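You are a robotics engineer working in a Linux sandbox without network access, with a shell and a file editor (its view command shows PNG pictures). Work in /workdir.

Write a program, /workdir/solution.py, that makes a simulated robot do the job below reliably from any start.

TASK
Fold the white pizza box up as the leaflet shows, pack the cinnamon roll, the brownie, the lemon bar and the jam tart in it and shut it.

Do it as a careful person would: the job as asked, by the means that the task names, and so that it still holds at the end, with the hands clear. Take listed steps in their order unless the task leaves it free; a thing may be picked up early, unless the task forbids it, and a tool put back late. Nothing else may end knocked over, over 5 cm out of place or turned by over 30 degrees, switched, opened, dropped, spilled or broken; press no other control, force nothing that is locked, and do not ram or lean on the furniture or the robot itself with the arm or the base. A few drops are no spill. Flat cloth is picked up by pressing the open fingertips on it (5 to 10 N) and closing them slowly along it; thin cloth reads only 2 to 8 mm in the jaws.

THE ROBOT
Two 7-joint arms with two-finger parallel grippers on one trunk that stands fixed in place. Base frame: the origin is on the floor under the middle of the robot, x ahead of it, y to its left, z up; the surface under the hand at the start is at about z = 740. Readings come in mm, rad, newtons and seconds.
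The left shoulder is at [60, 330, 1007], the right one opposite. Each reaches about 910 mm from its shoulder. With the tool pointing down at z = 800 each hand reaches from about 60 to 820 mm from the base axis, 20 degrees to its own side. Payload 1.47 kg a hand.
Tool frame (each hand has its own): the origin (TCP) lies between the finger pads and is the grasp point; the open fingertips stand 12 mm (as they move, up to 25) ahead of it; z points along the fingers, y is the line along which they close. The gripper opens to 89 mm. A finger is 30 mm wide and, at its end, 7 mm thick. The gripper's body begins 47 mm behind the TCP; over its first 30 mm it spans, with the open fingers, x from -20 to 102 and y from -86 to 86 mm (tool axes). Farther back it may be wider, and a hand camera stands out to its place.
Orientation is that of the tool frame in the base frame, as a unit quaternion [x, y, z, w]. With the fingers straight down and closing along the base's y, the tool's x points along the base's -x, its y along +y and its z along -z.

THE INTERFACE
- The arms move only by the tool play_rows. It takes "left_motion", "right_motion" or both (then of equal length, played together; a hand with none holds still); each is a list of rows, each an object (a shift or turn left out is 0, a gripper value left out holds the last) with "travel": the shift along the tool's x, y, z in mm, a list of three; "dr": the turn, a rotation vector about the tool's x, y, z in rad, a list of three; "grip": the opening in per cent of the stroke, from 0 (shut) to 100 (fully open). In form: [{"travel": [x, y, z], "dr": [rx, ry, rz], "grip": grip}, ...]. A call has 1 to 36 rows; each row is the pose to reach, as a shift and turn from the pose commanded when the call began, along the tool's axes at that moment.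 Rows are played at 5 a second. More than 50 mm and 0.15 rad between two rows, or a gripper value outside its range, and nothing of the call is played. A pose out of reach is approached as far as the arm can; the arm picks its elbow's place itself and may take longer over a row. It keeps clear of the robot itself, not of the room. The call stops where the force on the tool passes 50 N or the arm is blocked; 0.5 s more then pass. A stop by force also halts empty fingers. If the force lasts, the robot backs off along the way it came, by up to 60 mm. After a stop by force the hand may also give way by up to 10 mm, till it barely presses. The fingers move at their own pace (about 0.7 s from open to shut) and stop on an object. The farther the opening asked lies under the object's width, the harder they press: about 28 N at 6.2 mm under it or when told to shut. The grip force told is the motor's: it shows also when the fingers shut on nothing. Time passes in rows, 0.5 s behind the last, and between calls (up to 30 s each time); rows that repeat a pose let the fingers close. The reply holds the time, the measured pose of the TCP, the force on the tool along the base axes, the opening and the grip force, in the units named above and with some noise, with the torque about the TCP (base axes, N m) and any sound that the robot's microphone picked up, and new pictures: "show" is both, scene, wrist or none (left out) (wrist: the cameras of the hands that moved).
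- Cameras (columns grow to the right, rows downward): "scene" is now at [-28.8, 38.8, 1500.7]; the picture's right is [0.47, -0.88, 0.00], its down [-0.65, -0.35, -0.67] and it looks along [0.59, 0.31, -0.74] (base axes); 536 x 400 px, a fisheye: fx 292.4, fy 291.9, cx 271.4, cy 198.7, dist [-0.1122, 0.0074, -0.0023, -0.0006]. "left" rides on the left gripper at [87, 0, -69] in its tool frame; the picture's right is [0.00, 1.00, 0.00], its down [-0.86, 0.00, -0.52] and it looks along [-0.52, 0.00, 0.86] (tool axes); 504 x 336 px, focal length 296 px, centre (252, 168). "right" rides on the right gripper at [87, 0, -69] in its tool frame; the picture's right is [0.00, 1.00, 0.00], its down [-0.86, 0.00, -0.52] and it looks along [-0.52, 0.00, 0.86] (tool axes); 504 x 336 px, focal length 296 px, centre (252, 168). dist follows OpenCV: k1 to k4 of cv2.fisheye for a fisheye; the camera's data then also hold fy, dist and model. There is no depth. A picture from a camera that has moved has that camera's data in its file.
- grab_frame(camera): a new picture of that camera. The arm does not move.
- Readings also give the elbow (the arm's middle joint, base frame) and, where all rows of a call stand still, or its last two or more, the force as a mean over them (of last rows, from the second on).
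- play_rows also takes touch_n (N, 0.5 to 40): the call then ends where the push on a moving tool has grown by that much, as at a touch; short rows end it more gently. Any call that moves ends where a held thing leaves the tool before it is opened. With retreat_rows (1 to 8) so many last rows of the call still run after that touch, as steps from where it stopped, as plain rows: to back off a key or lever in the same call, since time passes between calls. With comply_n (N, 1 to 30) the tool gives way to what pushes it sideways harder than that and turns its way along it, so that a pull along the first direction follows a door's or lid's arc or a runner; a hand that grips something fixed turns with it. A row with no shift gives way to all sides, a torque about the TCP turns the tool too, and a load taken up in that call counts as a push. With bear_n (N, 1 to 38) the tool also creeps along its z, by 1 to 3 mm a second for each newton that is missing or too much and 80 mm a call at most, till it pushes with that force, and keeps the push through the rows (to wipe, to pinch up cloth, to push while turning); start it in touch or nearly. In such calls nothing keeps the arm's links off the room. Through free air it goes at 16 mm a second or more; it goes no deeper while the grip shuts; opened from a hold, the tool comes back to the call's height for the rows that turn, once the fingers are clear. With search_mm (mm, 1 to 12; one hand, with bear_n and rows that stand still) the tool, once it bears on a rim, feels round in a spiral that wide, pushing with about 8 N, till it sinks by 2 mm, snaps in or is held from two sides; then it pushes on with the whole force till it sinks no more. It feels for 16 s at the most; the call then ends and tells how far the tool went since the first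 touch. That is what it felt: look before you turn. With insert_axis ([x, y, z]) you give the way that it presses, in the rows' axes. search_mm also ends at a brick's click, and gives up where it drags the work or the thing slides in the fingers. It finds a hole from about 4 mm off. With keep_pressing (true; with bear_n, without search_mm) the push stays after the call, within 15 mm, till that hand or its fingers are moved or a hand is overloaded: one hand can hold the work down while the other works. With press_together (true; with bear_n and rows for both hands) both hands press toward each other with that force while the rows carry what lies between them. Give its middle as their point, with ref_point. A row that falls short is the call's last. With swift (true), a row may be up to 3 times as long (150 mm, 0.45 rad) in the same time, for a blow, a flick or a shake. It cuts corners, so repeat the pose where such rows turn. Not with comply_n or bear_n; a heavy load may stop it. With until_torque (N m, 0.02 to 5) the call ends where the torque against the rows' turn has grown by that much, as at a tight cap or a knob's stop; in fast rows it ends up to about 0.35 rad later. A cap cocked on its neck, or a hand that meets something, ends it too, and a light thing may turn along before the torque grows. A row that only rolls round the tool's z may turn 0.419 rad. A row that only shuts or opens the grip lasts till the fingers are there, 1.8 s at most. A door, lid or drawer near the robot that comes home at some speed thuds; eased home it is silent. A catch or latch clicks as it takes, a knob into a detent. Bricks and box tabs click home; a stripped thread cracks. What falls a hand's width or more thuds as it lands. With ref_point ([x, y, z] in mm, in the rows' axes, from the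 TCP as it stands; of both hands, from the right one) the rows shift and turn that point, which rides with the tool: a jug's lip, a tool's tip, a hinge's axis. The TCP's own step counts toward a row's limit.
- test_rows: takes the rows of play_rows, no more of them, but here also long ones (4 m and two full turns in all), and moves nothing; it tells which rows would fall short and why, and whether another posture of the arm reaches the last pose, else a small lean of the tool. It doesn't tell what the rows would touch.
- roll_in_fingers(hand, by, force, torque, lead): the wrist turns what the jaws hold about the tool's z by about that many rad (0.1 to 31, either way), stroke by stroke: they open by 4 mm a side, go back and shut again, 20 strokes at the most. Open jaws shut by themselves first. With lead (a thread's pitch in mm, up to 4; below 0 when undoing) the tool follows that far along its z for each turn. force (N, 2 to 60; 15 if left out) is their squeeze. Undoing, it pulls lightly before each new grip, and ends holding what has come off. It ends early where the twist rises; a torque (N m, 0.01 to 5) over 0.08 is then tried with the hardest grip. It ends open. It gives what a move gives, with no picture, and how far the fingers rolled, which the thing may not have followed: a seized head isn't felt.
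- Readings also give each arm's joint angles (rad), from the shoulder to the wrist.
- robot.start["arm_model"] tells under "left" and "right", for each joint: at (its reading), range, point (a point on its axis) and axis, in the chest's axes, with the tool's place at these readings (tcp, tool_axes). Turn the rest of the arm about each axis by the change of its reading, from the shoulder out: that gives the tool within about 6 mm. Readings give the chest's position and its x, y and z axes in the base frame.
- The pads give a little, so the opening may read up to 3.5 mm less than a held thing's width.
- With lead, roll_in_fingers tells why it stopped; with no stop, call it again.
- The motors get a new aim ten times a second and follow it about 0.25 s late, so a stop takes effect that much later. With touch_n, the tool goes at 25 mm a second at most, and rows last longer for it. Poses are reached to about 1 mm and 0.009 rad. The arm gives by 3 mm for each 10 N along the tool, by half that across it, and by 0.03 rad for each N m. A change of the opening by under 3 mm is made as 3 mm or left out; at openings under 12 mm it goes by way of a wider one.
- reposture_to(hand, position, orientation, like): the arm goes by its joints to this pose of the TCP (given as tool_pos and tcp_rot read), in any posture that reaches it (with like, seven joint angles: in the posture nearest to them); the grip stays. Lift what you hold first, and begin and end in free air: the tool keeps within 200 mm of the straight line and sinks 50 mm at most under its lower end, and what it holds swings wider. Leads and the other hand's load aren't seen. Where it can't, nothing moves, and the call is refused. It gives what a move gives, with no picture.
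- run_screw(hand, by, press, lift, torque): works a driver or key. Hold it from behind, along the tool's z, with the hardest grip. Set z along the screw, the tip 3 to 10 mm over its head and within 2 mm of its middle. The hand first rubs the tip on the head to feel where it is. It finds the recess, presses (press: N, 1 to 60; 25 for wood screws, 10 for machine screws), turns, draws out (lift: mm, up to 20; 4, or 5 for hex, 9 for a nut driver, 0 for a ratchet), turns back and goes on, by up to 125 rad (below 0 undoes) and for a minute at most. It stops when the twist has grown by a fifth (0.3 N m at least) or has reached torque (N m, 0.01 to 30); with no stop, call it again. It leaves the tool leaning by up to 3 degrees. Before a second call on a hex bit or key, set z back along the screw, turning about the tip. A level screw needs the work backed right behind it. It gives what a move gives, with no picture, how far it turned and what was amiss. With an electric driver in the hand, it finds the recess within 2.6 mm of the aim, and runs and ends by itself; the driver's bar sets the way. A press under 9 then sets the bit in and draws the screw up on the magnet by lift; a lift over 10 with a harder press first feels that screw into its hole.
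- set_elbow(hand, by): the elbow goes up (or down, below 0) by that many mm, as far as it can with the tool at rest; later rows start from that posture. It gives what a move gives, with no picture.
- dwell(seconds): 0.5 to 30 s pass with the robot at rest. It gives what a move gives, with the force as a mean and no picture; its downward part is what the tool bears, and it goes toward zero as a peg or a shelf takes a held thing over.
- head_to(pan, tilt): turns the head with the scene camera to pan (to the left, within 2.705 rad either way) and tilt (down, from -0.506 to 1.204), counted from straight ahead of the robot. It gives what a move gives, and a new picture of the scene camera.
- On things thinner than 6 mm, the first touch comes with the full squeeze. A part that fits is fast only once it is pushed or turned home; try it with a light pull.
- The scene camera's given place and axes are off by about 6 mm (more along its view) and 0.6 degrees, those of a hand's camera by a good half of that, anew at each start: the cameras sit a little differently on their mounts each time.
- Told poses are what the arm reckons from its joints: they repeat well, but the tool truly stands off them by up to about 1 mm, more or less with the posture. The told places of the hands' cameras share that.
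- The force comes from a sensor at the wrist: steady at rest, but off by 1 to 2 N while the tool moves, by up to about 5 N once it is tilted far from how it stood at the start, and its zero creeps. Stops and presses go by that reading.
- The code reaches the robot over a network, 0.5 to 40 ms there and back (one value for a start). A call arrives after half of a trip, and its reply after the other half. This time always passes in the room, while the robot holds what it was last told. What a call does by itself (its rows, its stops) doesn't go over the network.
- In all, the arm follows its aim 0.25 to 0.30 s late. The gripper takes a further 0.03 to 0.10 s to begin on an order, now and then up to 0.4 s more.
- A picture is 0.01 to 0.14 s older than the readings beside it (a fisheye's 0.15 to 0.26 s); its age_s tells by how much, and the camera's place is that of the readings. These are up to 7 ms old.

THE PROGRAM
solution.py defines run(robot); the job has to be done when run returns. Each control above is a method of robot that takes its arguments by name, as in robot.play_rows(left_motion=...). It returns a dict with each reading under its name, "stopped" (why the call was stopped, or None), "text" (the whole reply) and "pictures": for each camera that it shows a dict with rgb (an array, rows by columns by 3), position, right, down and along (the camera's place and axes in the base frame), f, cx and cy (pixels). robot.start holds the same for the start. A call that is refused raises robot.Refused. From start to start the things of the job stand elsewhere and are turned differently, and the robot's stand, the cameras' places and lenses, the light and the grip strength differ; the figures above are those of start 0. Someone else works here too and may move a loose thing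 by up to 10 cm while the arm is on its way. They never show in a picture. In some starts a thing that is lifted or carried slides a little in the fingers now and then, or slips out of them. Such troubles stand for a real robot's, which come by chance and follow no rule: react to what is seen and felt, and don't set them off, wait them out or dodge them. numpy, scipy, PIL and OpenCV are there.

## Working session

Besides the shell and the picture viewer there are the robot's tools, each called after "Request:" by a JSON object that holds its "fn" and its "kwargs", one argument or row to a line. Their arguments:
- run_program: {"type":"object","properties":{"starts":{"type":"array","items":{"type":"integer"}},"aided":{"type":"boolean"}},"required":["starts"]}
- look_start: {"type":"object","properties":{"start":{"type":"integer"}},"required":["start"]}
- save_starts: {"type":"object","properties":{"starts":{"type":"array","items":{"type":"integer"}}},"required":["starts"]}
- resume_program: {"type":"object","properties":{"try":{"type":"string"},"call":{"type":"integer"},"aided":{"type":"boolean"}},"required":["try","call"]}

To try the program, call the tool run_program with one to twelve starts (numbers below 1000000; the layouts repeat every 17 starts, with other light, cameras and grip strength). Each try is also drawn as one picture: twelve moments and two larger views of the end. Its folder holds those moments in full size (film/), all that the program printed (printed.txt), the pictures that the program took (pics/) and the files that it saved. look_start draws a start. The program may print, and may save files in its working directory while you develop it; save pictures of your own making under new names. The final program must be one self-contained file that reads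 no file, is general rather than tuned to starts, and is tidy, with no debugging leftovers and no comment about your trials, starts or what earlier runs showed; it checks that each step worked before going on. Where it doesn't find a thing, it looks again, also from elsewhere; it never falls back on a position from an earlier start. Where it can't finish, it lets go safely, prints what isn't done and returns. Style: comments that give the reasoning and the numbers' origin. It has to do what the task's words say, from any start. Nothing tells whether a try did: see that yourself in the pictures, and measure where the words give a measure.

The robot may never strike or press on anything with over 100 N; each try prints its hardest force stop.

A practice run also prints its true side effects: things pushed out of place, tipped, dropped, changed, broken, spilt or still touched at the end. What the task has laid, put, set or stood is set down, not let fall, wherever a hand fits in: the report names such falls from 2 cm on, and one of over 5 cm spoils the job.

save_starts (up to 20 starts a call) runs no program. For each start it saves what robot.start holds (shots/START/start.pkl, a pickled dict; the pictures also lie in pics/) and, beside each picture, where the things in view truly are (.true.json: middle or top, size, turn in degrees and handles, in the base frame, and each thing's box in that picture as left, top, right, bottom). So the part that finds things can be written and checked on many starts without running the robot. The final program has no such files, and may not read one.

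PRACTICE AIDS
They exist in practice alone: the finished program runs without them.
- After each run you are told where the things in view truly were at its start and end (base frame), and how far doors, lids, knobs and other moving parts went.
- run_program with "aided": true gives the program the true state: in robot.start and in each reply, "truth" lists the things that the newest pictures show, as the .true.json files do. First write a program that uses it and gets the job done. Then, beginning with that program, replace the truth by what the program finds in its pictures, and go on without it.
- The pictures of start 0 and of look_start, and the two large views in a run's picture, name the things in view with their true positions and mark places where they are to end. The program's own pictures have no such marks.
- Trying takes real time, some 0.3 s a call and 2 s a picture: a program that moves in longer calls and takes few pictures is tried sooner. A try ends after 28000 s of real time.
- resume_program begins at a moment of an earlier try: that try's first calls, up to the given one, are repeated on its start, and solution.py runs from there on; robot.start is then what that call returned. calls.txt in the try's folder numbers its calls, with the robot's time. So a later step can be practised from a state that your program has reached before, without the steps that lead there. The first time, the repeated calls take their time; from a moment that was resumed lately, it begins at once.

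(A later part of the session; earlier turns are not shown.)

```bash
cd /workdir && cat parts/50_fold.py
```

```text
# ---------------------------------------------------------------- folding

def lid_point(wall, lid, s, n):
    """(v, z) of the point s mm along the lid and n mm off its inner side, with back wall and lid at these angles."""
    return (86.6 + 46.7 * cosd(wall) + s * cosd(wall + lid) - n * sind(wall + lid),
            1.3 + 46.7 * sind(wall) + s * sind(wall + lid) + n * cosd(wall + lid))


class Folding(Bench):
    """The leaflet's folds. A crease that is held for 7 s keeps about 0.6 of its angle, so each is folded too far."""

    # crease (u, v, way out), panel's length, folding hand with its spin and sideways lean, angles (wanted, least);
    # the holder's spot, lean and brace
    FLAPS = {"near side": ((-81.4, -10, 180), 47.5, RIGHT, -90, 14, (92, 80), (40, 15), (20, 20), (-1, 0)),
             "far side": ((81.4, 10, 0), 47.5, LEFT, 270, 14, (93, 80), (-25, -15), (-8, -28), (1, 0)),
             "near wing": ((-76.5, 225, 180), 39.5, LEFT, 90, -14, (92, 85), (18, 164), (5, -32), (-1, 0)),
             "far wing": ((76.5, 225, 0), 39.5, LEFT, 270, 14, (92, 85), (-15, 180), (-8, -28), (1, 0)),
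             "flap": ((0, 297, 90), 39, LEFT, 90, 0, (75, 60), (0, 180), (0, -28), (0, 1))}

    @staticmethod
    def pad(crease, spin):
        """Poses of the outer finger's pad, x mm out from a crease and z mm up, with the fingers apart."""
        side = -0.5 * np.sign(sind(spin))
        return lambda x, z, lean, y=0, roll=0, width=36: crease.pose((x, y, z), spin, width, (lean, roll), side * width)

    def lift_edge(self, hand, crease, spin, length):
        """No finger gets under flat card. So a pad presses against the panel's edge and takes it up by friction.
        The crease gives at about 15 degrees; from 35 the edge sinks back to a height that lets the finger under."""
        H, out, pad = self.hands, crease.axes[:, 0], self.pad(crease, spin)
        for _ in range(3):
            H.move(hand, [pad(length + 9, 25, 6), pad(length + 7, 2, 6)], 150)
            H.move(hand, [pad(length + 7, 1, 6)] * 3 + [pad(length + 2, 1, 6)], 15, push=(2, -UP))
            reach = (H.tip(hand) - H.arm[hand].points[0]) * (1, 1, 0)
            H.bear(hand, 12, -out - UP * (0.1 + 0.2 * out @ reach / np.linalg.norm(reach)), 1.2)
            x, _, z = crease.local(H.tip(hand, -18 * np.sign(sind(spin))))
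            if abs(x - length) > 8:
                raise Trouble("the finger misses the card's edge")
            # in short rows: the pad loses the edge in a brisk start
            H.move(hand, [pad(x + length * (cosd(a) - 1), z + length * sind(a), 6) for a in np.linspace(3, 35, 10)],
                   push=(12, -out - 0.3 * UP))
            held = H.force(hand) @ out > 2
            H.move(hand, [H.pose(hand, out * 25)], 80)
            if held:
                return
        raise Trouble("the card's edge slips off the finger")

    def fold_flap(self, name):
        H, box = self.hands, self.box
        where, length, hand, spin, roll, (wanted, least), *holding = self.FLAPS[name]
        over = wanted / 0.6

        def act():
            nonlocal over
            if box.angle[name] > 45:
                over = min(over + (wanted - box.angle[name]) / 0.6, 165)
            self.hold(RIGHT if hand == LEFT else LEFT, *holding,
                      box.frame.sub(*where).pose((length + 10, 60 * np.sign(roll), 120), spin, 36, (6, 0)),
                      190 if hand == RIGHT else 180)
            crease = box.frame.sub(*where)
            pad, r = self.pad(crease, spin), 0.76 * length
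            at = lambda a, r, lean=20, roll=0, width=36: pad(r * cosd(a) + 1.3 * sind(a), 1.3 + r * sind(a) - 1.3 * cosd(a),
                                                             lean, 0, roll, width)
            if box.angle[name] < 20:
                self.lift_edge(hand, crease, spin, length)
            H.move(hand, [pad(length + 12, 25, 14), pad(length + 6, 3, 20)], 80)
            if H.move(hand, [pad(length - 3, 3, 20), at(15, length - 6)], touch_n=10):
                raise Trouble("the finger does not get under the card")
            # toward the end the hand leans away from the holder, and the inner finger draws in
            H.move(hand, [at(30, length - 8), at(45, r + 2), at(65, r)]
                   + [at(85 + (over - 85) * k / 4, r, 19 - k, roll * (k + 1) / 5, 33.6 - 2.4 * k) for k in range(5)], 50)
            H.wait(7)
            box.angle[name] = wanted
            if name.endswith("side"):  # its ears have pressed on the flat walls and stay bent outward
                box.angle.update({name.replace("side", ear): -9.0 for ear in ("front ear", "back ear")})
            H.move(hand, [at(min(125, over - 10), r, 20, roll * 0.7, 24), at(90, r, 20, roll * 0.7, 30),
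                          pad(15, length + 12, 15, 0, roll * 0.7), pad(30, length + 50, 6, roll * 1.4, roll * 0.35)], 100)

        def done():
            self.locate(30 if abs(where[1]) < 50 else 170, [name])
            return box.angle[name] >= least

        self.insist("Folding the " + name, act, done)

    def fold_ears(self, end):
        """Shut fingers sweep each ear of the front or back end round its upright crease, into the tray."""
        H, box = self.hands, self.box
        sv, hand, holder = (1, LEFT, RIGHT) if end == "back" else (-1, RIGHT, LEFT)
        ears = {"%s %s ear" % (side, end): su for side, su in (("far", 1), ("near", -1))[::sv]}
        at = lambda su, inward, past, z=20: box.frame.pose((su * (87 - inward), sv * (83.3 + past), z), 180, 0, (0, sv * 12))
        # the back ears are to spring against their wall; the front ones have to stay square, or the rising wall lifts them
        sweep = [(-12, 50), (9, 42), (22, 26), (34, 10), (39, -8), (36, -20)] + [(32, -26)] * (end == "front")

        def act():
            self.hold(holder, (0, -52 * sv), (0, -15 * sv), (0, min(sv, 0)), at(sv, -32, 52, 110))
            for name, su in ears.items():
                if box.angle[name] < 50:
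                    H.move(hand, [at(su, -55, 52, 80), at(su, -55, 52)])
                    H.move(hand, [at(su, *p) for p in sweep], 70)
                    H.wait(2.5)
                    box.angle[name] = 80
                    H.move(hand, [at(su, 45, -5), at(su, 45, 5, 85)], 150)

        def done():
            self.locate(30, ears)
            return all(box.angle[name] >= 50 for name in ears)

        self.insist("Folding the %s ears" % end, act, done)

    def pinch_card(self, hand, above, pose):
        """Come down astride a standing panel and take it between the fingers."""
        H = self.hands
        H.move(hand, [above])
        if H.move(hand, [pose], touch_n=5):
            raise Trouble("the %s hand comes down on the card" % hand)
        H.grip(hand, 0, 5)
        if not 1.5 < H.opening(hand) < 6:
            raise Trouble("the %s hand has no card between its fingers" % hand)

    def crease_front(self):
        """Lifted by its far edge, the front wall might give at any of its three creases. So it is held
        down, and the tray is tipped up by a side instead; set down again, the tray leaves the wall aslant."""
        H, box = self.hands, self.box

        def side(a, width, n=22):
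            slant = 90 - box.angle["far side"]
            place, axes, _ = box.frame.pose((81.4 + n * sind(slant), 40, n * cosd(slant)), 270, width, (slant, 24))
            hinge, tip = box.frame.world((0, -86.6, CARD / 2)), turn(box.frame.axes[:, 0], a)
            return hinge + tip @ (place - hinge), tip @ axes, width

        def act():
            self.hold(RIGHT, (0, -128), (0, -24), (0, 0), side(0, 30, 120), 190)
            self.pinch_card(LEFT, side(0, 30, 65), side(0, 30))
            H.move(LEFT, [side(a, 0) for a in range(7, 50, 7)], 80)
            H.wait(3)
            box.angle["front wall"] = 20.0
            # held down any longer, the wall would be bent flat again
            H.move(LEFT, [side(a, 0) for a in (42, 35, 27)], 80)
            back = -self.braced.pop(RIGHT)
            H.move(RIGHT, [H.pose(RIGHT, back + 8 * UP), H.pose(RIGHT, box.frame.axes @ (0, -85, 70))], 150)
            H.move(LEFT, [side(a, 0) for a in (20, 13, 6, 1)], 80)
            H.grip(LEFT, 30, 3)
            H.move(LEFT, [side(0, 30, 80)])

        def done():
            self.locate(0, ["front wall"])
            return box.angle["front wall"] > 9

        self.insist("Creasing the front wall", act, done)

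    def lock_front(self):
        """Raise the front wall, roll its upper half over the ears, and press its tabs into the floor's slots."""
        H, box = self.hands, self.box
        panels = ("front wall", "wall top", "inner wall")

        def act():
            self.hold(LEFT, (0, 55), (0, 15), (0, -1), box.frame.pose((0, -190, 120), 180, 0, (0, -6)))
            self.square_sides()
            crease = box.frame.sub(0, -86.6, -90)
            self.roll_over(crease)
            box.angle.update(dict.fromkeys(panels, 90.0))
            self.lock_tabs(crease)

        def done():
            self.locate(0, panels[:1])
            return H.clicks >= clicks + 2 and box.angle["front wall"] > 83

        clicks = H.clicks
        self.insist("Locking the front wall", act, done)
        box.locked = {*panels, "near side", "far side", "near front ear", "far front ear"}
        box.angle.update(dict.fromkeys(box.locked, 89.5))

    def square_sides(self):
        """Sides that lean out hold their ears too high for the wall to go over. Pushed upright, they stay so."""
        H, box = self.hands, self.box
        for su, name in ((1, "far side"), (-1, "near side")):
            # the finger's edge, 15 mm from its middle, comes against the card
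            at = lambda out, z: box.frame.pose((su * (81.4 + CARD / 2 + 15 + out), -50, z), 180, 0, (0, -12))
            H.move(RIGHT, [at(25, 100), at(25, 36)])
            H.move(RIGHT, [at(8, 36), at(-2, 36), at(-2, 36)], 50)
            H.move(RIGHT, [at(20, 36), at(20, 100)])
            box.angle[name] = 87.0

    def roll_over(self, crease):
        H = self.hands
        # the pad of the finger inside the tray, s mm in from the crease
        inner = lambda s, z, width=0, lean=0: crease.pose((-s, 0, z), -90, width, (lean, 0), -width / 2)
        H.move(RIGHT, [inner(-120, 100, 0, 10), inner(-120, 60, 0, 14), inner(-118, 8, 0, 20)])
        # shut fingers push the wall upright against the ears, then bend its upper half over them
        H.move(RIGHT, [inner(-r * cosd(a), r * sind(a), 0, lean) for a, r, lean in
                       ((5, 100, 20), (15, 88, 20), (30, 80, 20), (48, 76, 16), (65, 76, 12), (81, 80, 8), (96, 86, 8))], 70)
        H.move(RIGHT, [inner(24, 83, 0, 8), inner(34, 74, 0, 8), inner(31, 66, 0, 5), inner(33, 55)], 40)
        # the outer finger goes back over the wall and keeps it upright while the inner one takes the card down
        H.move(RIGHT, [inner(32, 54, 4), inner(32, 53, 40)], 15)
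        H.move(RIGHT, [inner(36, 42, 42), inner(38, 28, 44), inner(36, 18, 41), inner(30, 9, 35, -3), inner(24, 6, 29, -5)], 30)
        self.pinch(crease, 18, ((-5, 8, 7), (0, 7, 8), (5, 5, 9), (10, 4, 10), (5, 3, 10), (0, 3, 10)))
        H.move(RIGHT, [inner(16, 10, 26)])

    def pinch(self, crease, width, rocking):
        """Squeeze the double wall at its foot and rock it, so that the tabs scrape along to their slots."""
        poses = [(*crease.pose((-s, 0, z), -90, width, (lean, 0))[:2], 0) for lean, s, z in rocking]
        self.hands.move(RIGHT, poses[:1] * 5 + [pose for pose in poses[1:] for _ in range(2)], 30)

    def lock_tabs(self, crease):
        H = self.hands
        at = lambda s, z, width: crease.pose((-s, 0, z), -90, width)
        clicks = H.clicks
        for _ in range(3):
            H.move(RIGHT, [at(3, 7, 26)], 80)
            self.pinch(crease, 12, ((0, 3, 7), (0, 0, 7), (-4, 1, 7), (-8, 2, 6), (0, 3, 7)))
            H.move(RIGHT, [at(3, 7, 26)] * 2 + [at(3, 75, 26), at(4, 75, 0), at(4, 75, 0), at(4, 55, 0)])
            for newtons in (8, 20):
                H.bear(RIGHT, newtons, -UP, 1.4)
            H.move(RIGHT, [at(4, 75, 0), at(3, 75, 26), at(3, 75, 26)])
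            if H.clicks >= clicks + 2:
                return

    def raise_lid(self):
        """The right hand holds the tray by its side, the left takes the lid up by a wing. Let go, the lid sinks back half way."""
        H, box = self.hands, self.box
        side = lambda z: box.frame.pose((-81.4, -42, z), 90, 24, (0, -26))
        wing = lambda a, width, n=19: box.frame.pose((76, *lid_point(a, 0, 80, n)), 90, width, (0, 52 - a))

        def act():
            for hand, pose in ((LEFT, wing(0, 26, 110)), (RIGHT, side(110))):
                H.swing(hand, pose)
                H.grip(hand, pose[2], 1)
            self.pinch_card(RIGHT, side(65), side(20))
            self.pinch_card(LEFT, wing(0, 26, 60), wing(0, 26))
            H.move(LEFT, [wing(a, 0) for a in range(12, 97, 12)], 100)
            H.wait(7)
            box.angle.update({"back wall": 39.0, "lid": 9.0})
            H.move(LEFT, [wing(a, 0) for a in (84, 72, 62, 54)], 100)
            H.grip(LEFT, 26, 2)
            H.move(LEFT, [wing(54, 26, 70), H.pose(LEFT, 120 * UP)])

        def done():
            self.locate(30, ["back wall"])
            return box.angle["back wall"] > 22

        self.insist("Raising the lid", act, done)

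    def choose_place(self, wish, extra):
        """Room is needed for the card, for a finger at the points `extra`, and higher up for the hand beyond the far side."""
        outline = self.box.footprint()
        high = [(175, v) for v in range(-140, 340, 20)] + [(u, 380) for u in (-60, 0, 60, 120)]
        self.place = self.table.best_place(wish, np.vstack([outline, extra]), np.array(high))

    def fold(self):
        self.survey()
        # there the tray lies midway in the reach of both hands
        self.choose_place((430, 180), [(-20, -210), (20, -210)])
        self.bring()
        self.calibrate()
        self.fold_flap("near side")
        self.fold_flap("far side")
        self.fold_ears("back")
        self.fold_ears("front")
        self.crease_front()
        self.lock_front()
        # the right hand has to reach the tray's far corner with its fingers straight down
        if np.linalg.norm((self.place.world((35, 40, 0)) - self.hands.arm[RIGHT].points[0])[:2]) > 690:
            self.choose_place((430, 135), [(-90, -105), (0, -105), (90, -105)])
        for name in ("near wing", "far wing", "flap"):
            self.fold_flap(name)
        self.raise_lid()
        self.place = None  # from here on no panel lies flat to slide it by
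```

```bash
cd /workdir && cat parts/37_pastry.py parts/60_pack.py parts/70_shut.py parts/90_run.py
```

```text
# ---------------------------------------------------------------- the pastries

class Pastry:
    """A pastry is known by its top: `drawing(x, y)` is how that looks, out to `window` mm from its middle,
    in the mix `tint` of the picture's logarithms. Such a match is blind to exposure and colour cast."""

    def __init__(self, name, size, give, facets, tint, window, drawing):
        self.name, self.size, self.give, self.facets = name, size, give, facets
        self.tint, self.window, self.drawing = tint, window, drawing
        self.frame = None

    def find(self, view, around, span, least=0.65):
        """Look within `span` mm of a point; where the top is seen there, note its place and turn."""
        reach = span + self.window
        plane = grid(around[0] - reach, around[0] + reach, around[1] - reach, around[1] + reach, TIN + self.size[2], 1)
        pixels = view.project(plane)
        cue = sample(np.log(view.rgb) @ np.float32(self.tint), pixels)
        x, y = np.mgrid[-self.window:self.window + 1, -self.window:self.window + 1]
        disc = np.hypot(x, y) <= self.window
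        mean = lambda image, weight=1: cv2.matchTemplate(image, np.float32(disc * weight / disc.sum()), cv2.TM_CCORR)
        # the constant keeps faint grain from counting; a top that is partly hidden does not count either
        contrast = np.sqrt(np.abs(mean(cue * cue) - mean(cue) ** 2) + 0.07 ** 2)
        whole = mean(np.float32(sample(view.clear, pixels))) > 0.75
        best = 0.0
        for yaw in range(0, 360, 3) if np.ptp(self.drawing(x, y) - self.drawing(-y, x)) else [0]:
            drawn = ndimage.gaussian_filter(self.drawing(x * cosd(yaw) + y * sind(yaw), y * cosd(yaw) - x * sind(yaw)), 1)
            score = mean(cue, (drawn - drawn[disc].mean()) / drawn[disc].std()) / contrast * whole
            if score.max() > best:
                i, j = np.unravel_index(score.argmax(), score.shape)
                best, frame = score.max(), Frame(*plane[i + self.window, j + self.window, :2], TABLE, yaw)
        self.score = best
        if best > least:
            self.frame = frame
        return best > least

    def outline(self):
        ring = np.array([(cosd(a), sind(a), 0) for a in range(0, 360, 9)])
        return self.frame.world((ring / np.abs(ring).max(1, keepdims=True) if self.facets else ring) * self.size / 2)


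def pastries():
    """Sizes (x, y, height) and patterns as measured in pictures, the mm that each gives under 2.5 N,
    and for those with straight sides the hand's spins, from their own turn, that grip them."""
    almonds = ((-12.3, 11.6), (-11.3, -9.6), (1.8, 3.1), (9.9, -11.6), (13, 10.9))
    return [Pastry("cinnamon roll", vec(51, 51, 28), 6.5, (), (0, 0, 1), 20,
                   lambda x, y: np.cos(2 * np.pi * np.hypot(x, y) / 7.2 - np.arctan2(y, x))),
            Pastry("brownie", vec(46, 46, 23), 5, (0, 90, 180, 270), (0, 1, 0), 20,
                   lambda x, y: sum(1.0 * (np.hypot(x - a, y - b) < 4) for a, b in almonds)),
            Pastry("lemon bar", vec(42, 52, 22), 1.8, (90, 270), (-0.4, 1.2, -0.5), 36,
                   lambda x, y: 1.0 * (np.abs(x) < 20) * (np.abs(y) < 25)),
            Pastry("jam tart", vec(52, 52, 20), 6, (), (0.5, -1, 0.5), 25,
                   lambda x, y: 1.0 * (np.hypot(x, y) < 20))]


# ---------------------------------------------------------------- packing

class Packing(Folding):
    """The right hand takes each pastry to a corner of the tray."""

    # Place (u, v) and spin of the hand. The square ones go to the back, where the lid leaves room for a
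    # finger; in front the fingers stand on the diagonal, clear of both walls.
    SLOTS = {"cinnamon roll": (33, -33, -135), "brownie": (33, 36, 0), "lemon bar": (-33, 36, 0), "jam tart": (-33, -33, -45)}
    STANDS = ((600, -170), (420, -170), (560, 150), (380, 150), (520, -430))  # from these the camera covers the arm's reach
    LOW, HIGH = 9, 70  # fingertips over the table: just clear of the tin's rim, and with a pastry clear of the walls

    def __init__(self, robot):
        super().__init__(robot)
        self.pastries = pastries()

    def seek(self, pastry):
        """Find the pastry, first where it was last seen, and note the others that are in view."""
        last = [(pastry.frame.origin, 250)] if pastry.frame else []
        for stand, height in last + [(stand, 380) for stand in self.STANDS]:
            view = self.look(RIGHT, stand, height)
            if pastry in [p for p in self.pastries if p.find(view, stand, 0.7 * height)]:
                return
        raise Trouble("the %s is not to be seen" % pastry.name)

    def plan_carry(self, pastry, width):
        """The hand's places (x, y, spin) from pastry to slot, with most room for the fingers and for the camera."""
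        box, (u, v, slot_spin) = self.box, self.SLOTS[pastry.name]
        card = box.edges(box.frame, box.angle, UP)[0]
        around = np.vstack([p.outline() for p in self.pastries if p is not pastry and p.frame] + [card[card[:, 2] > TABLE + 20]])
        spins = pastry.frame.yaw + vec(*pastry.facets) if pastry.facets else np.arange(0, 360, 10)
        plans = []
        for first in -(-spins % 360):
            x, y, z = np.abs(Frame(*pastry.frame.origin, first).local(around)).T
            # a finger is 30 mm wide; it is 10 mm thick beside a pastry and 17 mm at the height of a wall
            thick = np.where(z > 20, 17, 10)
            gap = np.hypot(np.maximum(x - 15, 0), np.maximum(np.abs(y - (width + thick) / 2) - thick / 2, 0)).min()
            for last in box.frame.yaw + slot_spin + vec(0, -180):
                way = np.linspace((*pastry.frame.origin[:2], first), (*box.frame.world((u, v, 0))[:2], last), 6)
                camera = way[:, :2] - 102 * np.stack([cosd(way[:, 2]), sind(way[:, 2])], 1)
                ends = [self.hands.arm[RIGHT].posture(ROOM.pose((*end[:2], self.LOW), end[2])) for end in way[[0, -1]]]
                if gap > 0 and min(first, last) > -290 and all(end is not None for end in ends):
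                    plans.append((min(gap, 10) + min(self.table.room(camera, True).min(), 20) - abs(first - last) / 90, way))
        if not plans:
            raise Trouble("there is no room to grip the %s" % pastry.name)
        return max(plans, key=lambda plan: plan[0])[1]

    def grip_softly(self, pastry):
        """Under 1.5 N a pastry stays behind, and from 7 N it keeps a dent. The fingers take no small
        steps, so they open again before each tighter try."""
        H = self.hands
        place, axes, wide = H.pose(RIGHT)
        pose = lambda width: (place + axes[:, 2] * (finger_reach(wide) - finger_reach(width)), axes, width)
        for step in range(3, 8):
            width = pastry.size[0] - pastry.give * step / 3
            H.move(RIGHT, [pose(width)] * 5)
            if H.squeeze(RIGHT) > 2:
                return width
            H.move(RIGHT, [pose(pastry.size[0] + 4)] * 2)
        raise Trouble("the fingers find nothing between them")

    def carry(self, pastry):
        H = self.hands
        at = lambda place, z, width: ROOM.pose((*place[:2], z), place[2], width)
        self.seek(pastry)
        wide = pastry.size[0] + 10
        way = self.plan_carry(pastry, wide)
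        H.swing(RIGHT, at(way[0], 130, wide))
        H.move(RIGHT, [at(way[0], 110, wide), at(way[0], 50, wide)])
        # a last look, since it may have been moved meanwhile
        if not pastry.find(self.view(RIGHT), way[0], 14, 0.5) or np.linalg.norm(pastry.frame.origin[:2] - way[0, :2]) > 7:
            raise Trouble("it is no longer where it was")
        if H.move(RIGHT, [at(way[0], self.LOW, wide)], 20, touch_n=3):
            raise Trouble("a finger comes down on something")
        width = self.grip_softly(pastry)
        H.carrying = True
        # if something is in the way at its slot, it goes back to where it was
        for route in (way, way[::-1]):
            H.move(RIGHT, [at(route[0], self.HIGH, width)], 80)
            H.move(RIGHT, [at(place, self.HIGH, width) for place in route[1:]], 150)
            if H.squeeze(RIGHT) < 1.2:
                raise Trouble("it has slipped out of the fingers")
            H.move(RIGHT, [at(route[-1], self.LOW - 2, width)], 20, touch_n=3)
            height = H.tip(RIGHT)[2] - TABLE
            if height < self.LOW + 14:  # by that much it may have slid down in the fingers
                break
        H.carrying = False
        H.move(RIGHT, [at(route[-1], height, pastry.size[0] + 5)] * 4)

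    def in_tray(self):
        """The pastries that are seen at their slots."""
        box = self.box
        view = self.look(RIGHT, box.frame.world((0, 10, 0)), 300)
        if box.fit([view]) < 0.6:
            self.park(RIGHT)
            self.locate()
            self.park(LEFT)
            view = self.look(RIGHT, box.frame.world((0, 10, 0)), 300)
        return [p for p in self.pastries if p.find(view, box.frame.origin, 70)
                and np.abs(box.frame.local(p.frame.origin)[:2] - self.SLOTS[p.name][:2]).max() < 9]

    def pack(self):
        self.park(LEFT)
        tries, packed = dict.fromkeys(self.pastries, 5), []
        while len(packed) < len(self.pastries):
            missing = [p for p in self.pastries if p not in packed]
            pastry = next((p for p in missing if tries[p]), None)
            if pastry is None:
                raise Trouble("still outside the box: " + ", ".join(p.name for p in missing))
            tries[pastry] -= 1
            try:
                self.carry(pastry)
                packed.append(pastry)
            except Trouble as trouble:
                print("Packing the %s: %s" % (pastry.name, trouble))
            self.hands.carrying = False
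            self.let_go(RIGHT)
            packed = [p for p in self.in_tray() if p in packed]
        self.park(RIGHT)


# ---------------------------------------------------------------- shutting

class Job(Packing):

    def swing_lid_over(self):
        """The left hand's shut fingers push the lid up from behind and over; the right hand keeps the tray from sliding."""
        H, box = self.hands, self.box
        behind = lambda v, z, lean: box.frame.pose((0, v, z), 180, 0, (0, lean), 6)
        blade = lambda wall, lid, lean, s: behind(*lid_point(wall, lid, s, -CARD / 2), lean)
        stop = lambda v, z, lean: box.frame.pose((0, v, z), 180, 0, (0, lean))
        for hand, pose in ((LEFT, behind(340, 260, 30)), (RIGHT, stop(-130, 130, -25))):
            H.swing(hand, pose)
            H.grip(hand, 0, 4)
        H.move(RIGHT, [stop(-130, 70, -25), stop(-105, 42, -40), stop(-93, 38, -40)], 120)
        start = min(28, box.angle["back wall"] - 10)
        H.move(LEFT, [behind(335, 200, 35), blade(start, 0, 50, 205), blade(start + 2, 0, 50, 145)])
        H.move(LEFT, [blade(42, 8, 50, 142), blade(52, 14, 50, 130), blade(57, 18, 52, 100)], 80)
        # sliding down toward the lid's crease, the finger stands the back wall up before that crease gives
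        H.move(LEFT, [blade(62, 14, 55, 66), blade(75, 14, 50, 58), blade(90, 18, 42, 50), blade(92, 30, 32, 46),
                      blade(92, 42, 25, 44)], 30)
        H.move(LEFT, [blade(90, 55, 22, 52), blade(90, 66, 20, 68)], 20)

    def tuck_flap(self):
        """The left hand spreads over lid and back wall and lowers the lid, while the right one steers the flap in."""
        H, box = self.hands, self.box
        finger_on_lid = lambda v, z, lean, width: box.frame.pose((0, v, z), 180, width, (0, lean), width / 2)

        def span(ajar):
            # one fingertip on the lid, the other behind the back wall at a height of 36 mm
            v, z = lid_point(90, 90 - ajar, 78, -CARD / 2)
            return finger_on_lid(v, z, np.degrees(np.arctan2(z - 36, 88.2 - v)), np.hypot(z - 36, 88.2 - v))

        def flap(ajar, angle, deeper):
            # the finger's back on the flap, 24 mm from its crease
            v, z = lid_point(90, 90 - ajar, 163.7, 0)
            slope = angle - ajar
            point = (0, v - 24 * cosd(slope) - CARD / 2 * sind(slope) + deeper, z - 24 * sind(slope) + CARD / 2 * cosd(slope))
            return box.frame.pose(point, 180, 0, (0, -25), -6)

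        front = lambda v, z, lean=-20: box.frame.pose((0, v, z), 180, 0, (0, lean))
        spot = lid_point(90, 66, 70, -CARD / 2)
        H.move(LEFT, [finger_on_lid(*spot, 19, width) for width in (0, 40, 86)], 40)
        H.move(LEFT, [finger_on_lid(*spot, 32, 86), span(24)], 30)
        H.move(RIGHT, [front(-125, 60, -35), flap(24, 70, -22)], 80)
        H.move(RIGHT, [flap(24, 70, 0), flap(24, 85, 4), flap(24, 100, 5), flap(23, 114, 5)], 20)
        H.move_both({RIGHT: [flap(17, 112, 5)], LEFT: [span(17)]}, 20)
        H.move_both({RIGHT: [flap(11, 108, 5)], LEFT: [span(11)]}, 20)
        H.move_both({RIGHT: [flap(11, 108, -20)], LEFT: [span(9)]}, 20)
        H.move(RIGHT, [front(-95, 100), front(-62, 100)], 60)
        H.move_both({RIGHT: [front(-62, 50)], LEFT: [span(3)]}, 25)
        H.wait(8)
        H.move(RIGHT, [H.pose(RIGHT, box.frame.axes @ (0, -20, 80))], 40)
        H.move(LEFT, [H.pose(LEFT, box.frame.axes @ shift) for shift in ((0, 8, 6), (0, 30, 100))], 40)

    def shut(self):
        box = self.box

        def act():
            self.swing_lid_over()
            self.tuck_flap()

        def done():
            box.angle.update({"back wall": 88.0, "lid": 92.0, "flap": 88.0})
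            above = self.look(LEFT, box.frame.world((30, 30, 0)), 390)
            box.fit([above], reaches=(10, 4, 3), doubt=5)
            box.gauge(above, "lid")
            if box.angle["lid"] < 75:
                # a lid whose flap is not in springs half way back
                box.angle.update({"back wall": 48.0, "lid": 33.0, "flap": 60.0})
                self.locate(30, ["back wall", "lid"])
                return False
            # seen from the side, a lid that is 3 degrees ajar shows white over the far side's 50 mm
            aslant = self.look(LEFT, box.frame.world((-150, 0, 0)), 240, 0, (-12,))
            white = lambda z: sample(aslant.pale, aslant.project(box.frame.world([(78, v, z) for v in range(-70, -40, 4)]))).mean() > 0.11
            return white(42) and not white(57)

        self.insist("Shutting the lid", act, done)


def run(robot):
    job = Job(robot)
    steps = [("fold the box", job.fold), ("pack the pastries", job.pack), ("shut the box", job.shut)]
    try:
        while steps:
            steps[0][1]()
            steps.pop(0)
        print("The box is folded, packed and shut.")
    except Trouble as trouble:
        print("Stopped: %s. Not done: %s." % (trouble, ", ".join(name for name, _ in steps)))
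    for hand in (RIGHT, LEFT):
        try:
            job.let_go(hand)
            job.park(hand)
        except Trouble as trouble:
            print("Taking the %s hand away: %s" % (hand, trouble))
```

```bash
cd /workdir && cat dev/build.sh dev/sum.sh dev/res.sh dev/r_full.py; ls dev; cat dev/dbg.py 2>/dev/null; ls runs | tail; ls runs/059*
```

```text
#!/bin/bash
# build.sh [dbg] < extra
cd /workdir; cat parts/*.py > solution.py
if [ "$1" = dbg ]; then cat dev/dbg.py - >> solution.py; fi
python3 -m py_compile solution.py
#!/bin/bash
# sum.sh RUN_PREFIX : the things worth reading in each try's log
for d in /workdir/runs/$1_start*; do echo "== $(basename $d)"; grep -v "^---\|locate q=0.[89]\|locate q=1\|survey q=0.[7-9]\|calibrate q=0.[89]\|left the tool\|heard: click\|  tray \|  grip " $d/log.txt | sed -E 's/ +/ /g; s/\[ /[/g; s/ \]/]/g; s/ g [0-9]+//g' | cut -c1-${2:-190}; grep "^---" $d/log.txt | sed 's/ t=.*//' | uniq -c | awk '$1>1'; grep -h "Error\|Traceback" $d/printed.txt; done
#!/bin/bash
# res.sh RUN TIME < run-function : build with the state saved at that time; prints the call to resume at
cd /workdir; (echo "STATE='$(cat runs/$1/state_$2.txt)'"; cat) | dev/build.sh dbg
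awk -v t=$2 '$2<=t+0.05{n=$1} END{print "resume",n}' runs/$1/calls.txt
def run(robot):
    take(robot.start); _run(robot); angles(JOB[0].hands,'end')
a.png
b.png
brief.sh
build.sh
dbg.py
fing.py
gaps.py
hinge.py
kin.py
l.sh
last.sh
lib0.py
lib1.py
logp.py
m0.png
m1.png
mk.sh
mont.py
off.py
r.py
r_front.py
r_full.py
reach.py
rect.py
res.pkl
res.sh
sim.py
sum.sh
t1.py
t2.py
tab.py
tops.py
v1.py
v2.py
v3.py
v4.py
v5.py
v6.py
v7.py
v8.py
vis.py
x35.py
x37.py
x38.py
x45.py
x46.py

# ======== development only ========
import builtins as _b, time as _t
np.set_printoptions(precision=1, suppress=True, linewidth=170)
def print(*a,**k):
    with open('log.txt','a') as f: _b.print(*a,file=f,**k)
TRUTH={}; FRESH=[]; NCALL=[0]; MINGAP=[999]
def balls(arm,q,w=0):
    p,R,P,A=arm.forward(np.array(q)); out=[]
    def cap(a,b,r):
        n=int(np.linalg.norm(b-a)/20)+2
        for t in np.linspace(0,1,n): out.append(np.r_[a+(b-a)*t,r])
    A=A/np.linalg.norm(A,axis=1)[:,None]
    f=P[4]+A[4]*((P[3]-P[4])@A[4]); d=(P[4]-f)/np.linalg.norm(P[4]-f)
    cap(P[1],P[2],65); cap(P[3]-A[3]*55,P[3]+A[3]*55,60); cap(P[3],f+d*80,60); cap(f+d*80,P[4],50)
    cap(P[5]-A[5]*35,P[5]+A[5]*35,48); z=R[:,2]
    cap(P[6]-z*105,P[6],45)
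    T=lambda *a:p+R@np.array(a,float)
    for y in (-22,0,22): cap(T(0,y,-135),T(0,y,-75),35)
    cap(T(-40,0,-110),T(-40,0,-90),22); cap(T(35,0,-120),T(87,0,-82),10); cap(T(87,0,-82),T(87,0,-82),22)
    tl=finger_reach(w)
    for sy in (-1,1):
        cap(T(0,sy*(w/2+4),tl-12),T(0,sy*(w/2+8),tl-45),15); cap(T(0,sy*(w/2+8),tl-45),T(0,sy*(w*.4+40),tl-70),14)
    return np.array(out)
def gap(a,b):
    d=np.linalg.norm(a[:,None,:3]-b[None,:,:3],axis=2)-a[:,None,3]-b[None,:,3]
    i,j=np.unravel_index(d.argmin(),d.shape); return d[i,j],a[i,:3],b[j,:3]
def take(r):
    t=r.get('truth')
    if t:
        t=t['things'] if isinstance(t,dict) else t
        FRESH[:]=t
        for x in t: TRUTH[x['name'].replace('white pizza box ','')]=x
_call=Hands.call
CALLER=[None]; GAP=[0]; VERB=[False]; BOX=[None]; HH=[None]
def _dbgcall(self,name,**args):
    import sys
    try: r=_call(self,name,**args)
    except Trouble as e:
        print('   !! refused',name,args.get('hand'),str(e)[:200]); raise
    take(r); HH[0]=self
    if name not in ('grab_frame','test_rows'): NCALL[0]+=1
    f=CALLER[0]
    tag=f'{NCALL[0]} {f.f_code.co_name}:{f.f_lineno}'
    for l in r.get('text','').split('\n'):
        if any(x in l for x in ('short','sound','heard','click','thud','clear of','slid','left the')): print('   !!',tag,l[:130])
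    if name!='grab_frame':
        rd=self.reading
        g=gap(*[balls(self.arm[h],rd[h+'_joint angles'],rd[h+'_grip_width']) for h in (LEFT,RIGHT)])
        s=''; GAP[0]=g[0]
        for h in (LEFT,RIGHT):
            if h+'_motion' in args or args.get('hand')==h or np.linalg.norm(self.force(h))>2:
                B=BOX[0] or Frame(0,0,0,0)
                s+=f" {h[0]} tip {B.local(self.tip(h))} F {B.axes.T@self.force(h)} w {self.opening(h)} g {rd[h+'_finger_force']:.0f}"+(f" q {np.array(rd[h+'_joint angles'])}" if name=='reposture_to' else '')
        line=f"{tag} t={rd['time']:.0f} gap {g[0]:.0f}{s} {'STOP '+r['stopped'][:60] if r.get('stopped') else ''}"
        with open('calls.log','a') as fh: fh.write(line+'\n')
        if VERB[0] or g[0]<5 or (r.get('stopped') and 'as was asked' not in r['stopped']): print('    ',line)
    return r
Hands.call=_dbgcall
def angles(H,tag='',cam='scene'):
    if cam: H.call('grab_frame',camera=cam)
    ab=lambda n:''.join(w[0] for w in n.replace('white pizza box ','').split())
    bx=[(x['centre'],x['yaw'],x['tilt']) for x in FRESH if x['name']=='white pizza box']
    print(f"[{NCALL[0]} t={H.reading['time']:.0f}]",tag,' '.join(f"{ab(x['name'])}={x['now']:.0f}" for x in sorted(FRESH,key=lambda x:x['name']) if 'now' in x),*bx)
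PIV={'front wall':(0,-86.6),'back wall':(0,86.6),'left side':(-81.4,0),'right side':(81.4,0)}
def true_frame():
    T={x['name'].replace('white pizza box ',''):x for x in FRESH}
    P=[(PIV[n],T[n]['pivot'][:2]) for n in PIV if n in T]
    if 'white pizza box' in T: P.append(((0,0),T['white pizza box']['centre'][:2]))
    if len(P)<2: return None
    a=np.array([complex(*p[0]) for p in P]); b=np.array([complex(*p[1]) for p in P])
    th=np.angle(((b-b.mean())*np.conj(a-a.mean())).sum()); c=b.mean()-a.mean()*np.exp(1j*th)
    return Frame(c.real,c.imag,740,np.degrees(th))

_fit=Box.fit
def _dbgfit(self,views,*a,**k):
    import sys
    q=_fit(self,views,*a,**k); BOX[0]=self.frame; who=sys._getframe(1).f_code.co_name
    T=true_frame(); e='' if T is None else f" err {self.frame.origin[:2]-T.origin[:2]} {wrap(self.frame.yaw-T.yaw):.1f}"
    tn={x['name'].replace('white pizza box ','').replace('left','near').replace('right','far').replace('lid wing','wing').replace('lid flap','flap'):x['now'] for x in FRESH if 'now' in x}
    ab=lambda n:''.join(w[0] for w in n.split())
    an=' '.join(f"{ab(n)}={a:.0f}"+(f"/{tn[n]:.0f}" if n in tn else '') for n,a in self.angle.items() if a)
    line=f"[{NCALL[0]} t={HH[0].reading['time']:.0f}] {who} q={q:.2f} {self.frame.origin[:2]} {self.frame.yaw:.1f}{e} {an}"
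    with open('calls.log','a') as fh: fh.write(line+'\n')
    LASTFIT[0]=line
    if who in('calibrate',) or VERB[0] or who=='hold' and q<0.65: print(line)
    return q
Box.fit=_dbgfit; LASTFIT=['']
def _after(cls,name):
    f=getattr(cls,name)
    def g(self,*a,**k):
        try: return f(self,*a,**k)
        finally: print(LASTFIT[0])
    setattr(cls,name,g)
_after(Bench,'locate'); _after(Bench,'survey')

import pickle, zlib, base64
def snap(J,what):
    T=J.table; H=J.hands
    d=dict(frame=(*J.box.frame.origin,J.box.frame.yaw),angle=J.box.angle,locked=J.box.locked,mount=J.mount,past={p.name:p.frame and (*p.frame.origin,p.frame.yaw) for p in getattr(J,'pastries',[])},asked=H.asked,clicks=H.clicks,
           place=J.place and (*J.place.origin,J.place.yaw),edge=T.edge,free=np.minimum(T.free,255).astype(np.uint8),head=np.minimum(T.headroom,255).astype(np.uint8))
    t=H.reading['time']
    open(f"state_{t:.1f}.txt",'w').write(base64.b64encode(zlib.compress(pickle.dumps(d))).decode())
    print(f'--- {what} t={t:.1f}')
def restore(robot,cls):
    take(robot.start); J=cls(robot); d=pickle.loads(zlib.decompress(base64.b64decode(STATE)))
    J.box.frame=BOX[0]=Frame(*d['frame']); J.box.angle=d['angle']; J.box.locked=d.get('locked',set()); J.mount=d['mount']; J.hands.asked=d['asked']; J.hands.clicks=d['clicks']
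    J.place=d['place'] and Frame(*d['place']); T=J.table=Table.__new__(Table); T.plane=grid(0,1000,-700,1000,TABLE,5.); T.edge=d['edge']; T.free=d['free'].astype(float); T.headroom=d['head'].astype(float)
    return J,J.hands
_insist=Bench.insist
def _dbginsist(self,what,*a,**k):
    snap(self,what); return _insist(self,what,*a,**k)
Bench.insist=_dbginsist
WATCH=['front wall','wall top','inner wall']; WATCHED=set(); WCAM=['scene']
_call2=Hands.call
def _watchcall(self,name,**a):
    import sys
    f=sys._getframe(1)
    while f.f_code.co_name in ('move_both','move','bear','wait','swing','grip','view'): f=f.f_back
    CALLER[0]=f
    r=_call2(self,name,**a)
    if name!='grab_frame' and f.f_code.co_name in WATCHED:
        take(self.robot.grab_frame(camera=WCAM[0])); T={x['name'].replace('white pizza box ',''):x for x in FRESH}
        ab=lambda n:''.join(w[0] for w in n.split()); B=BOX[0]; rd=self.reading
        hs=[h for h in (LEFT,RIGHT) if h+'_motion' in a]
        i=lambda v:' '.join(f'{x:.0f}' for x in v)
        print(f"  {f.f_code.co_name}:{f.f_lineno} t={rd['time']:.0f} gap {GAP[0]:.0f}",*[f"{h[0]} [{i(B.local(self.tip(h)))}] F[{i(B.axes.T@self.force(h))}] w{self.opening(h):.0f}" for h in hs],'|',' '.join(f"{ab(n)}={T[n]['now']:.0f}" for n in WATCH if n in T))
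    return r
Hands.call=_watchcall

_run=run
def tp(p):
    t=TRUTH[p.name]; return np.array(t['centre'])
_carry=Packing.carry
def _dbgcarry(self,p):
    snap(self,'carry '+p.name); return _carry(self,p)
Packing.carry=_dbgcarry
_gs=Packing.grip_softly
def _dbggs(self,p):
    w=_gs(self,p); H=self.hands; print(f"  grip {p.name} ask {w:.1f} is {H.opening(RIGHT)} F {H.squeeze(RIGHT)} score {p.score:.2f} off",H.tip(RIGHT)[:2]-tp(p)[:2]); return w
Packing.grip_softly=_dbggs
_it=Packing.in_tray
def _dbgit(self):
    r=_it(self); print('  tray',[(p.name[:3],round(float(p.score),2),*self.box.frame.local(tp(p))[:2].round().tolist()) for p in r]); return r
Packing.in_tray=_dbgit
_init=Bench.__init__; JOB=[None]
def _dbginit(self,r): _init(self,r); JOB[0]=self
Bench.__init__=_dbginit
058_start16
058_start4
059_start1
059_start2
059_start3
059_start4
059_start5
059_start6
059_start8
059_start9
runs/059_start1:
calls.log
calls.txt
film
film.png
log.txt
pics
printed.txt
solution.py
state_147.3.txt
state_195.4.txt
state_238.1.txt
state_95.9.txt

runs/059_start2:
calls.log
calls.txt
film
film.png
log.txt
pics
printed.txt
solution.py
state_152.2.txt
state_201.6.txt
state_247.8.txt
state_290.1.txt
state_331.8.txt
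state_419.6.txt
state_533.3.txt
state_581.3.txt
state_632.4.txt
state_683.5.txt
state_715.7.txt
state_744.2.txt
state_774.8.txt
state_810.7.txt
state_97.2.txt

runs/059_start3:
calls.log
calls.txt
film
film.png
log.txt
pics
printed.txt
solution.py
state_162.6.txt
state_211.9.txt
state_256.5.txt
state_300.1.txt
state_342.4.txt
state_433.9.txt
state_539.8.txt
state_591.1.txt
state_640.7.txt
state_691.6.txt
state_725.9.txt
state_757.1.txt
state_787.8.txt
state_823.7.txt
state_99.7.txt

runs/059_start4:
calls.log
calls.txt
film
film.png
log.txt
pics
printed.txt
solution.py
state_196.9.txt
state_249.9.txt
state_298.4.txt
state_341.8.txt
state_384.4.txt
state_428.6.txt
state_491.1.txt

runs/059_start5:
calls.log
calls.txt
film
film.png
log.txt
pics
printed.txt
solution.py
state_100.8.txt
state_156.0.txt
state_207.6.txt
state_253.6.txt
state_297.3.txt
state_338.6.txt
state_429.5.txt
state_596.6.txt
state_645.7.txt
state_696.6.txt
state_747.2.txt
state_780.9.txt
state_809.3.txt
state_836.0.txt
state_867.2.txt

runs/059_start6:
calls.log
calls.txt
film
film.png
log.txt
pics
printed.txt
solution.py
state_102.2.txt
state_159.0.txt
state_207.7.txt
state_251.7.txt
state_297.2.txt
state_339.4.txt
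state_404.0.txt

runs/059_start8:
calls.log
calls.txt
film
film.png
log.txt
pics
printed.txt
solution.py
state_139.5.txt
state_193.2.txt
state_244.0.txt
state_290.6.txt

runs/059_start9:
calls.log
calls.txt
film
film.png
log.txt
pics
printed.txt
solution.py
state_148.1.txt
state_196.7.txt
state_240.3.txt
state_283.9.txt
state_327.1.txt
state_390.4.txt
state_94.6.txt
```

```bash
cd /workdir && cat runs/059_start1/log.txt | cut -c1-220; echo; cat runs/059_start8/log.txt | cut -c1-220
```

```text
[7 t=13] survey q=0.98 [413.7 242.3] 20.2 err [0.5 7.3] -0.1 
[24 t=46] survey q=0.99 [404. 222.] 2.1 err [-0.4  6.2] -0.1 
[50 t=96] calibrate q=1.00 [404.9 215.3] 2.3 err [ 0.8 -0.5] 0.2 
--- Folding the near side t=95.9
[75 t=147] locate q=0.97 [405.  214.9] 2.4 err [ 0.4 -1.3] 0.1 ns=87/86 nfe=-13/-13 nbe=-13/-13
--- Folding the far side t=147.3
[100 t=195] locate q=0.95 [405.2 215.7] 2.5 err [ 0.6 -1.5] 0.2 ns=87/86 nfe=-14/-13 nbe=-13/-13 fs=84/84 ffe=-8/-8 fbe=-8/-8
--- Folding the back ears t=195.4
[108 t=210] hold q=0.38 [406.3 217.5] 2.6 err [ 0.1 -1.1] 0.3 ns=87/86 nfe=-14/-13 nbe=-13 fs=86/84 ffe=-7/-8 fbe=-8/-8
[123 t=238] locate q=0.94 [406.5 216.9] 2.5 err [ 0.9 -1.3] 0.2 ns=82/81 nfe=-14/-13 nbe=76/82 fs=78/78 ffe=-8/-8 fbe=74/82
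--- Folding the front ears t=238.1
[146 t=279] locate q=0.91 [405.9 216.4] 2.4 err [ 0.5 -1. ] 0.1 ns=81/80 nfe=-14/88 nbe=76/82 fs=78/77 ffe=96/89 fbe=75/82
[165 t=311] locate q=0.88 [406.1 215.7] 2.4 err [ 0.7 -1.5] 0.2 ns=81/80 nfe=-11/91 nbe=76/82 fs=78/77 ffe=96/88 fbe=75/82
[184 t=342] locate q=0.88 [405.3 215.1] 2.4 err [ 0.7 -1.1] 0.1 ns=79/78 nfe=-14/91 nbe=77/82 fs=78/77 ffe=96/88 fbe=75/82
Stopped: Folding the front ears did not work out. Not done: fold the box, pack the pastries, shut the box.
[185 t=345] end bw=-0 lbe=82 llw=0 ls=78 l=0 lf=0 rbe=82 rlw=0 ([405.0, 216.0, 742.0], 2.0, 0)

[7 t=13] survey q=1.00 [420.4 163.2] -29.6 err [-4.8 -0.4] -0.3 
[26 t=53] survey q=0.99 [417.6 204.5] -4.3 err [-1.8 -0.5] -0.0 
[44 t=87] survey q=0.99 [422.5 197.6] -0.0 err [-1.3 -0.2] -0.0 
[70 t=140] calibrate q=1.00 [424.4 197. ] 0.3 err [ 0.4 -0.7] 0.3 
--- Folding the near side t=139.5
[95 t=193] locate q=0.98 [425.  196.1] 0.4 err [ 0.8 -2.3] 0.2 ns=86/86 nfe=-13/-12 nbe=-13/-12
--- Folding the far side t=193.2
[120 t=244] locate q=0.97 [425.6 196.6] 0.6 err [ 0.8 -2.4] -0.0 ns=87/86 nfe=-13/-12 nbe=-13/-12 fs=85/84 ffe=-8/-8 fbe=-8/-8
--- Folding the back ears t=244.0
[128 t=259] hold q=0.39 [426.5 199. ] 0.8 err [ 0.7 -1.4] 0.3 ns=87/86 nfe=-13/-12 nbe=-13 fs=86/84 ffe=-8/-8 fbe=-7/-8
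[143 t=291] locate q=0.97 [426.6 198.4] 0.7 err [ 0.8 -1.8] 0.0 ns=81/80 nfe=-13/-12 nbe=78/83 fs=78/78 ffe=-8/-8 fbe=78/83
--- Folding the front ears t=290.6
[166 t=338] locate q=0.96 [427.  197.4] 0.6 err [ 0.8 -1.6] -0.1 ns=81/80 nfe=48/88 nbe=79/83 fs=78/77 ffe=92/90 fbe=79/83
[185 t=370] locate q=0.96 [426.9 196.4] 0.5 err [ 0.5 -1.2] 0.2 ns=80/79 nfe=38/92 nbe=79/83 fs=77/77 ffe=93/90 fbe=79/83
[204 t=405] locate q=0.94 [427.2 195.2] 0.4 err [ 0.8 -1.6] 0.1 ns=79/79 nfe=48/93 nbe=79/83 fs=78/77 ffe=96/90 fbe=78/83
Stopped: Folding the front ears did not work out. Not done: fold the box, pack the pastries, shut the box.
[205 t=407] end bw=0 lbe=83 llw=0 ls=79 l=-0 lf=0 rbe=83 rlw=0 ([426.0, 197.0, 742.0], 0.0, 0)
```

```bash
cd /workdir && cat dev/vis.py dev/mont.py; ls runs/059_start1/pics | tail -20
```

```text
import sys,json,glob,pickle,time,os
for _f in ('10_geom','20_motion','30_see'): exec(open(f'/workdir/parts/{_f}.py').read())
from PIL import Image
np.set_printoptions(precision=2, suppress=True, linewidth=170)
def load(f):
    p=json.load(open(f.replace('.png','.json'))); p['rgb']=np.array(Image.open(f).convert('RGB')); p['position']=np.array(p['position']); return p
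def fingerballs(p,w=88.9):
    ax=np.array([p[k] for k in ('right','down','along')]).T
    C=np.array([[0,1,0],[-.856,0,-.516],[-.516,0,.856]]).T
    R=ax@C.T; tcp=p['position']-R@vec(87,0,-69); tl=finger_reach(w); out=[]
    for sy in (-1,1):
        for t in np.linspace(0,1,6):
            out.append(np.r_[tcp+R@vec(0,sy*(w/2+4+8*t),tl-8-45*t),17])
    return np.array(out)
def mkview(f,**k):
    p=load(f); return View(p,fingerballs(p) if 'dist' not in p else np.zeros((0,4)),**k)
def draw(box,v,reach=3):
    im=v.lens['rgb'].copy(); im[v.clear==0]=im[v.clear==0]//2+np.array([60,0,0],np.uint8)
    used,n,found,ok=box.measure(v,reach); px=v.project(box.edges(box.frame,box.angle,v.eye)[0])[used]
    for p,q,o in zip(px,found,ok):
        cv2.circle(im,tuple(np.round(p).astype(int).tolist()),1,(0,255,0) if o and np.linalg.norm(p-q)<1.5 else (255,0,0),-1)
    return im
def sheet(ims,cols,f='/workdir/dev/a.png',sc=1):
    h=max(i.shape[0] for i in ims); w=max(i.shape[1] for i in ims)
    W=np.zeros((h*((len(ims)+cols-1)//cols),w*cols,3),np.uint8)
    for k,i in enumerate(ims): W[h*(k//cols):h*(k//cols)+i.shape[0],w*(k%cols):w*(k%cols)+i.shape[1]]=i
    if sc!=1: W=cv2.resize(W,None,fx=sc,fy=sc,interpolation=cv2.INTER_AREA if sc<1 else cv2.INTER_CUBIC)
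    Image.fromarray(W).save(f)
import sys
from PIL import Image
out=sys.argv[1]; cols=int(sys.argv[2]); sc=float(sys.argv[3]); fl=sys.argv[4:]
flip=False
if fl[0]=='flip': flip=True; fl=fl[1:]
ims=[Image.open(f).convert('RGB') for f in fl]
if flip: ims=[i.rotate(180) for i in ims]
ims=[i.resize((int(i.width*sc),int(i.height*sc)),Image.LANCZOS) for i in ims]
w=max(i.width for i in ims);h=max(i.height for i in ims)
W=Image.new('RGB',(w*cols,h*((len(ims)+cols-1)//cols)))
for k,i in enumerate(ims): W.paste(i,(w*(k%cols),h*(k//cols)))
W.save(out)
141_left.json
141_left.png
151_left.json
151_left.png
169_left.json
169_left.png
179_right.json
179_right.png
197_left.json
197_left.png
207_right.json
207_right.png
220_left.json
220_left.png
230_right.json
230_right.png
243_left.json
243_left.png
245_scene.json
245_scene.png
```

```bash
cd /workdir && ls runs/059_start8/pics/*.png | tail -8; python3 dev/mont.py dev/a.png 2 1.6 runs/059_start1/pics/197_left.png runs/059_start1/pics/169_left.png $(ls runs/059_start8/pics/*_left.png | tail -2)
```

```text
runs/059_start8/pics/195_left.png
runs/059_start8/pics/204_right.png
runs/059_start8/pics/222_left.png
runs/059_start8/pics/232_right.png
runs/059_start8/pics/245_left.png
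runs/059_start8/pics/255_right.png
runs/059_start8/pics/268_left.png
runs/059_start8/pics/270_scene.png
```

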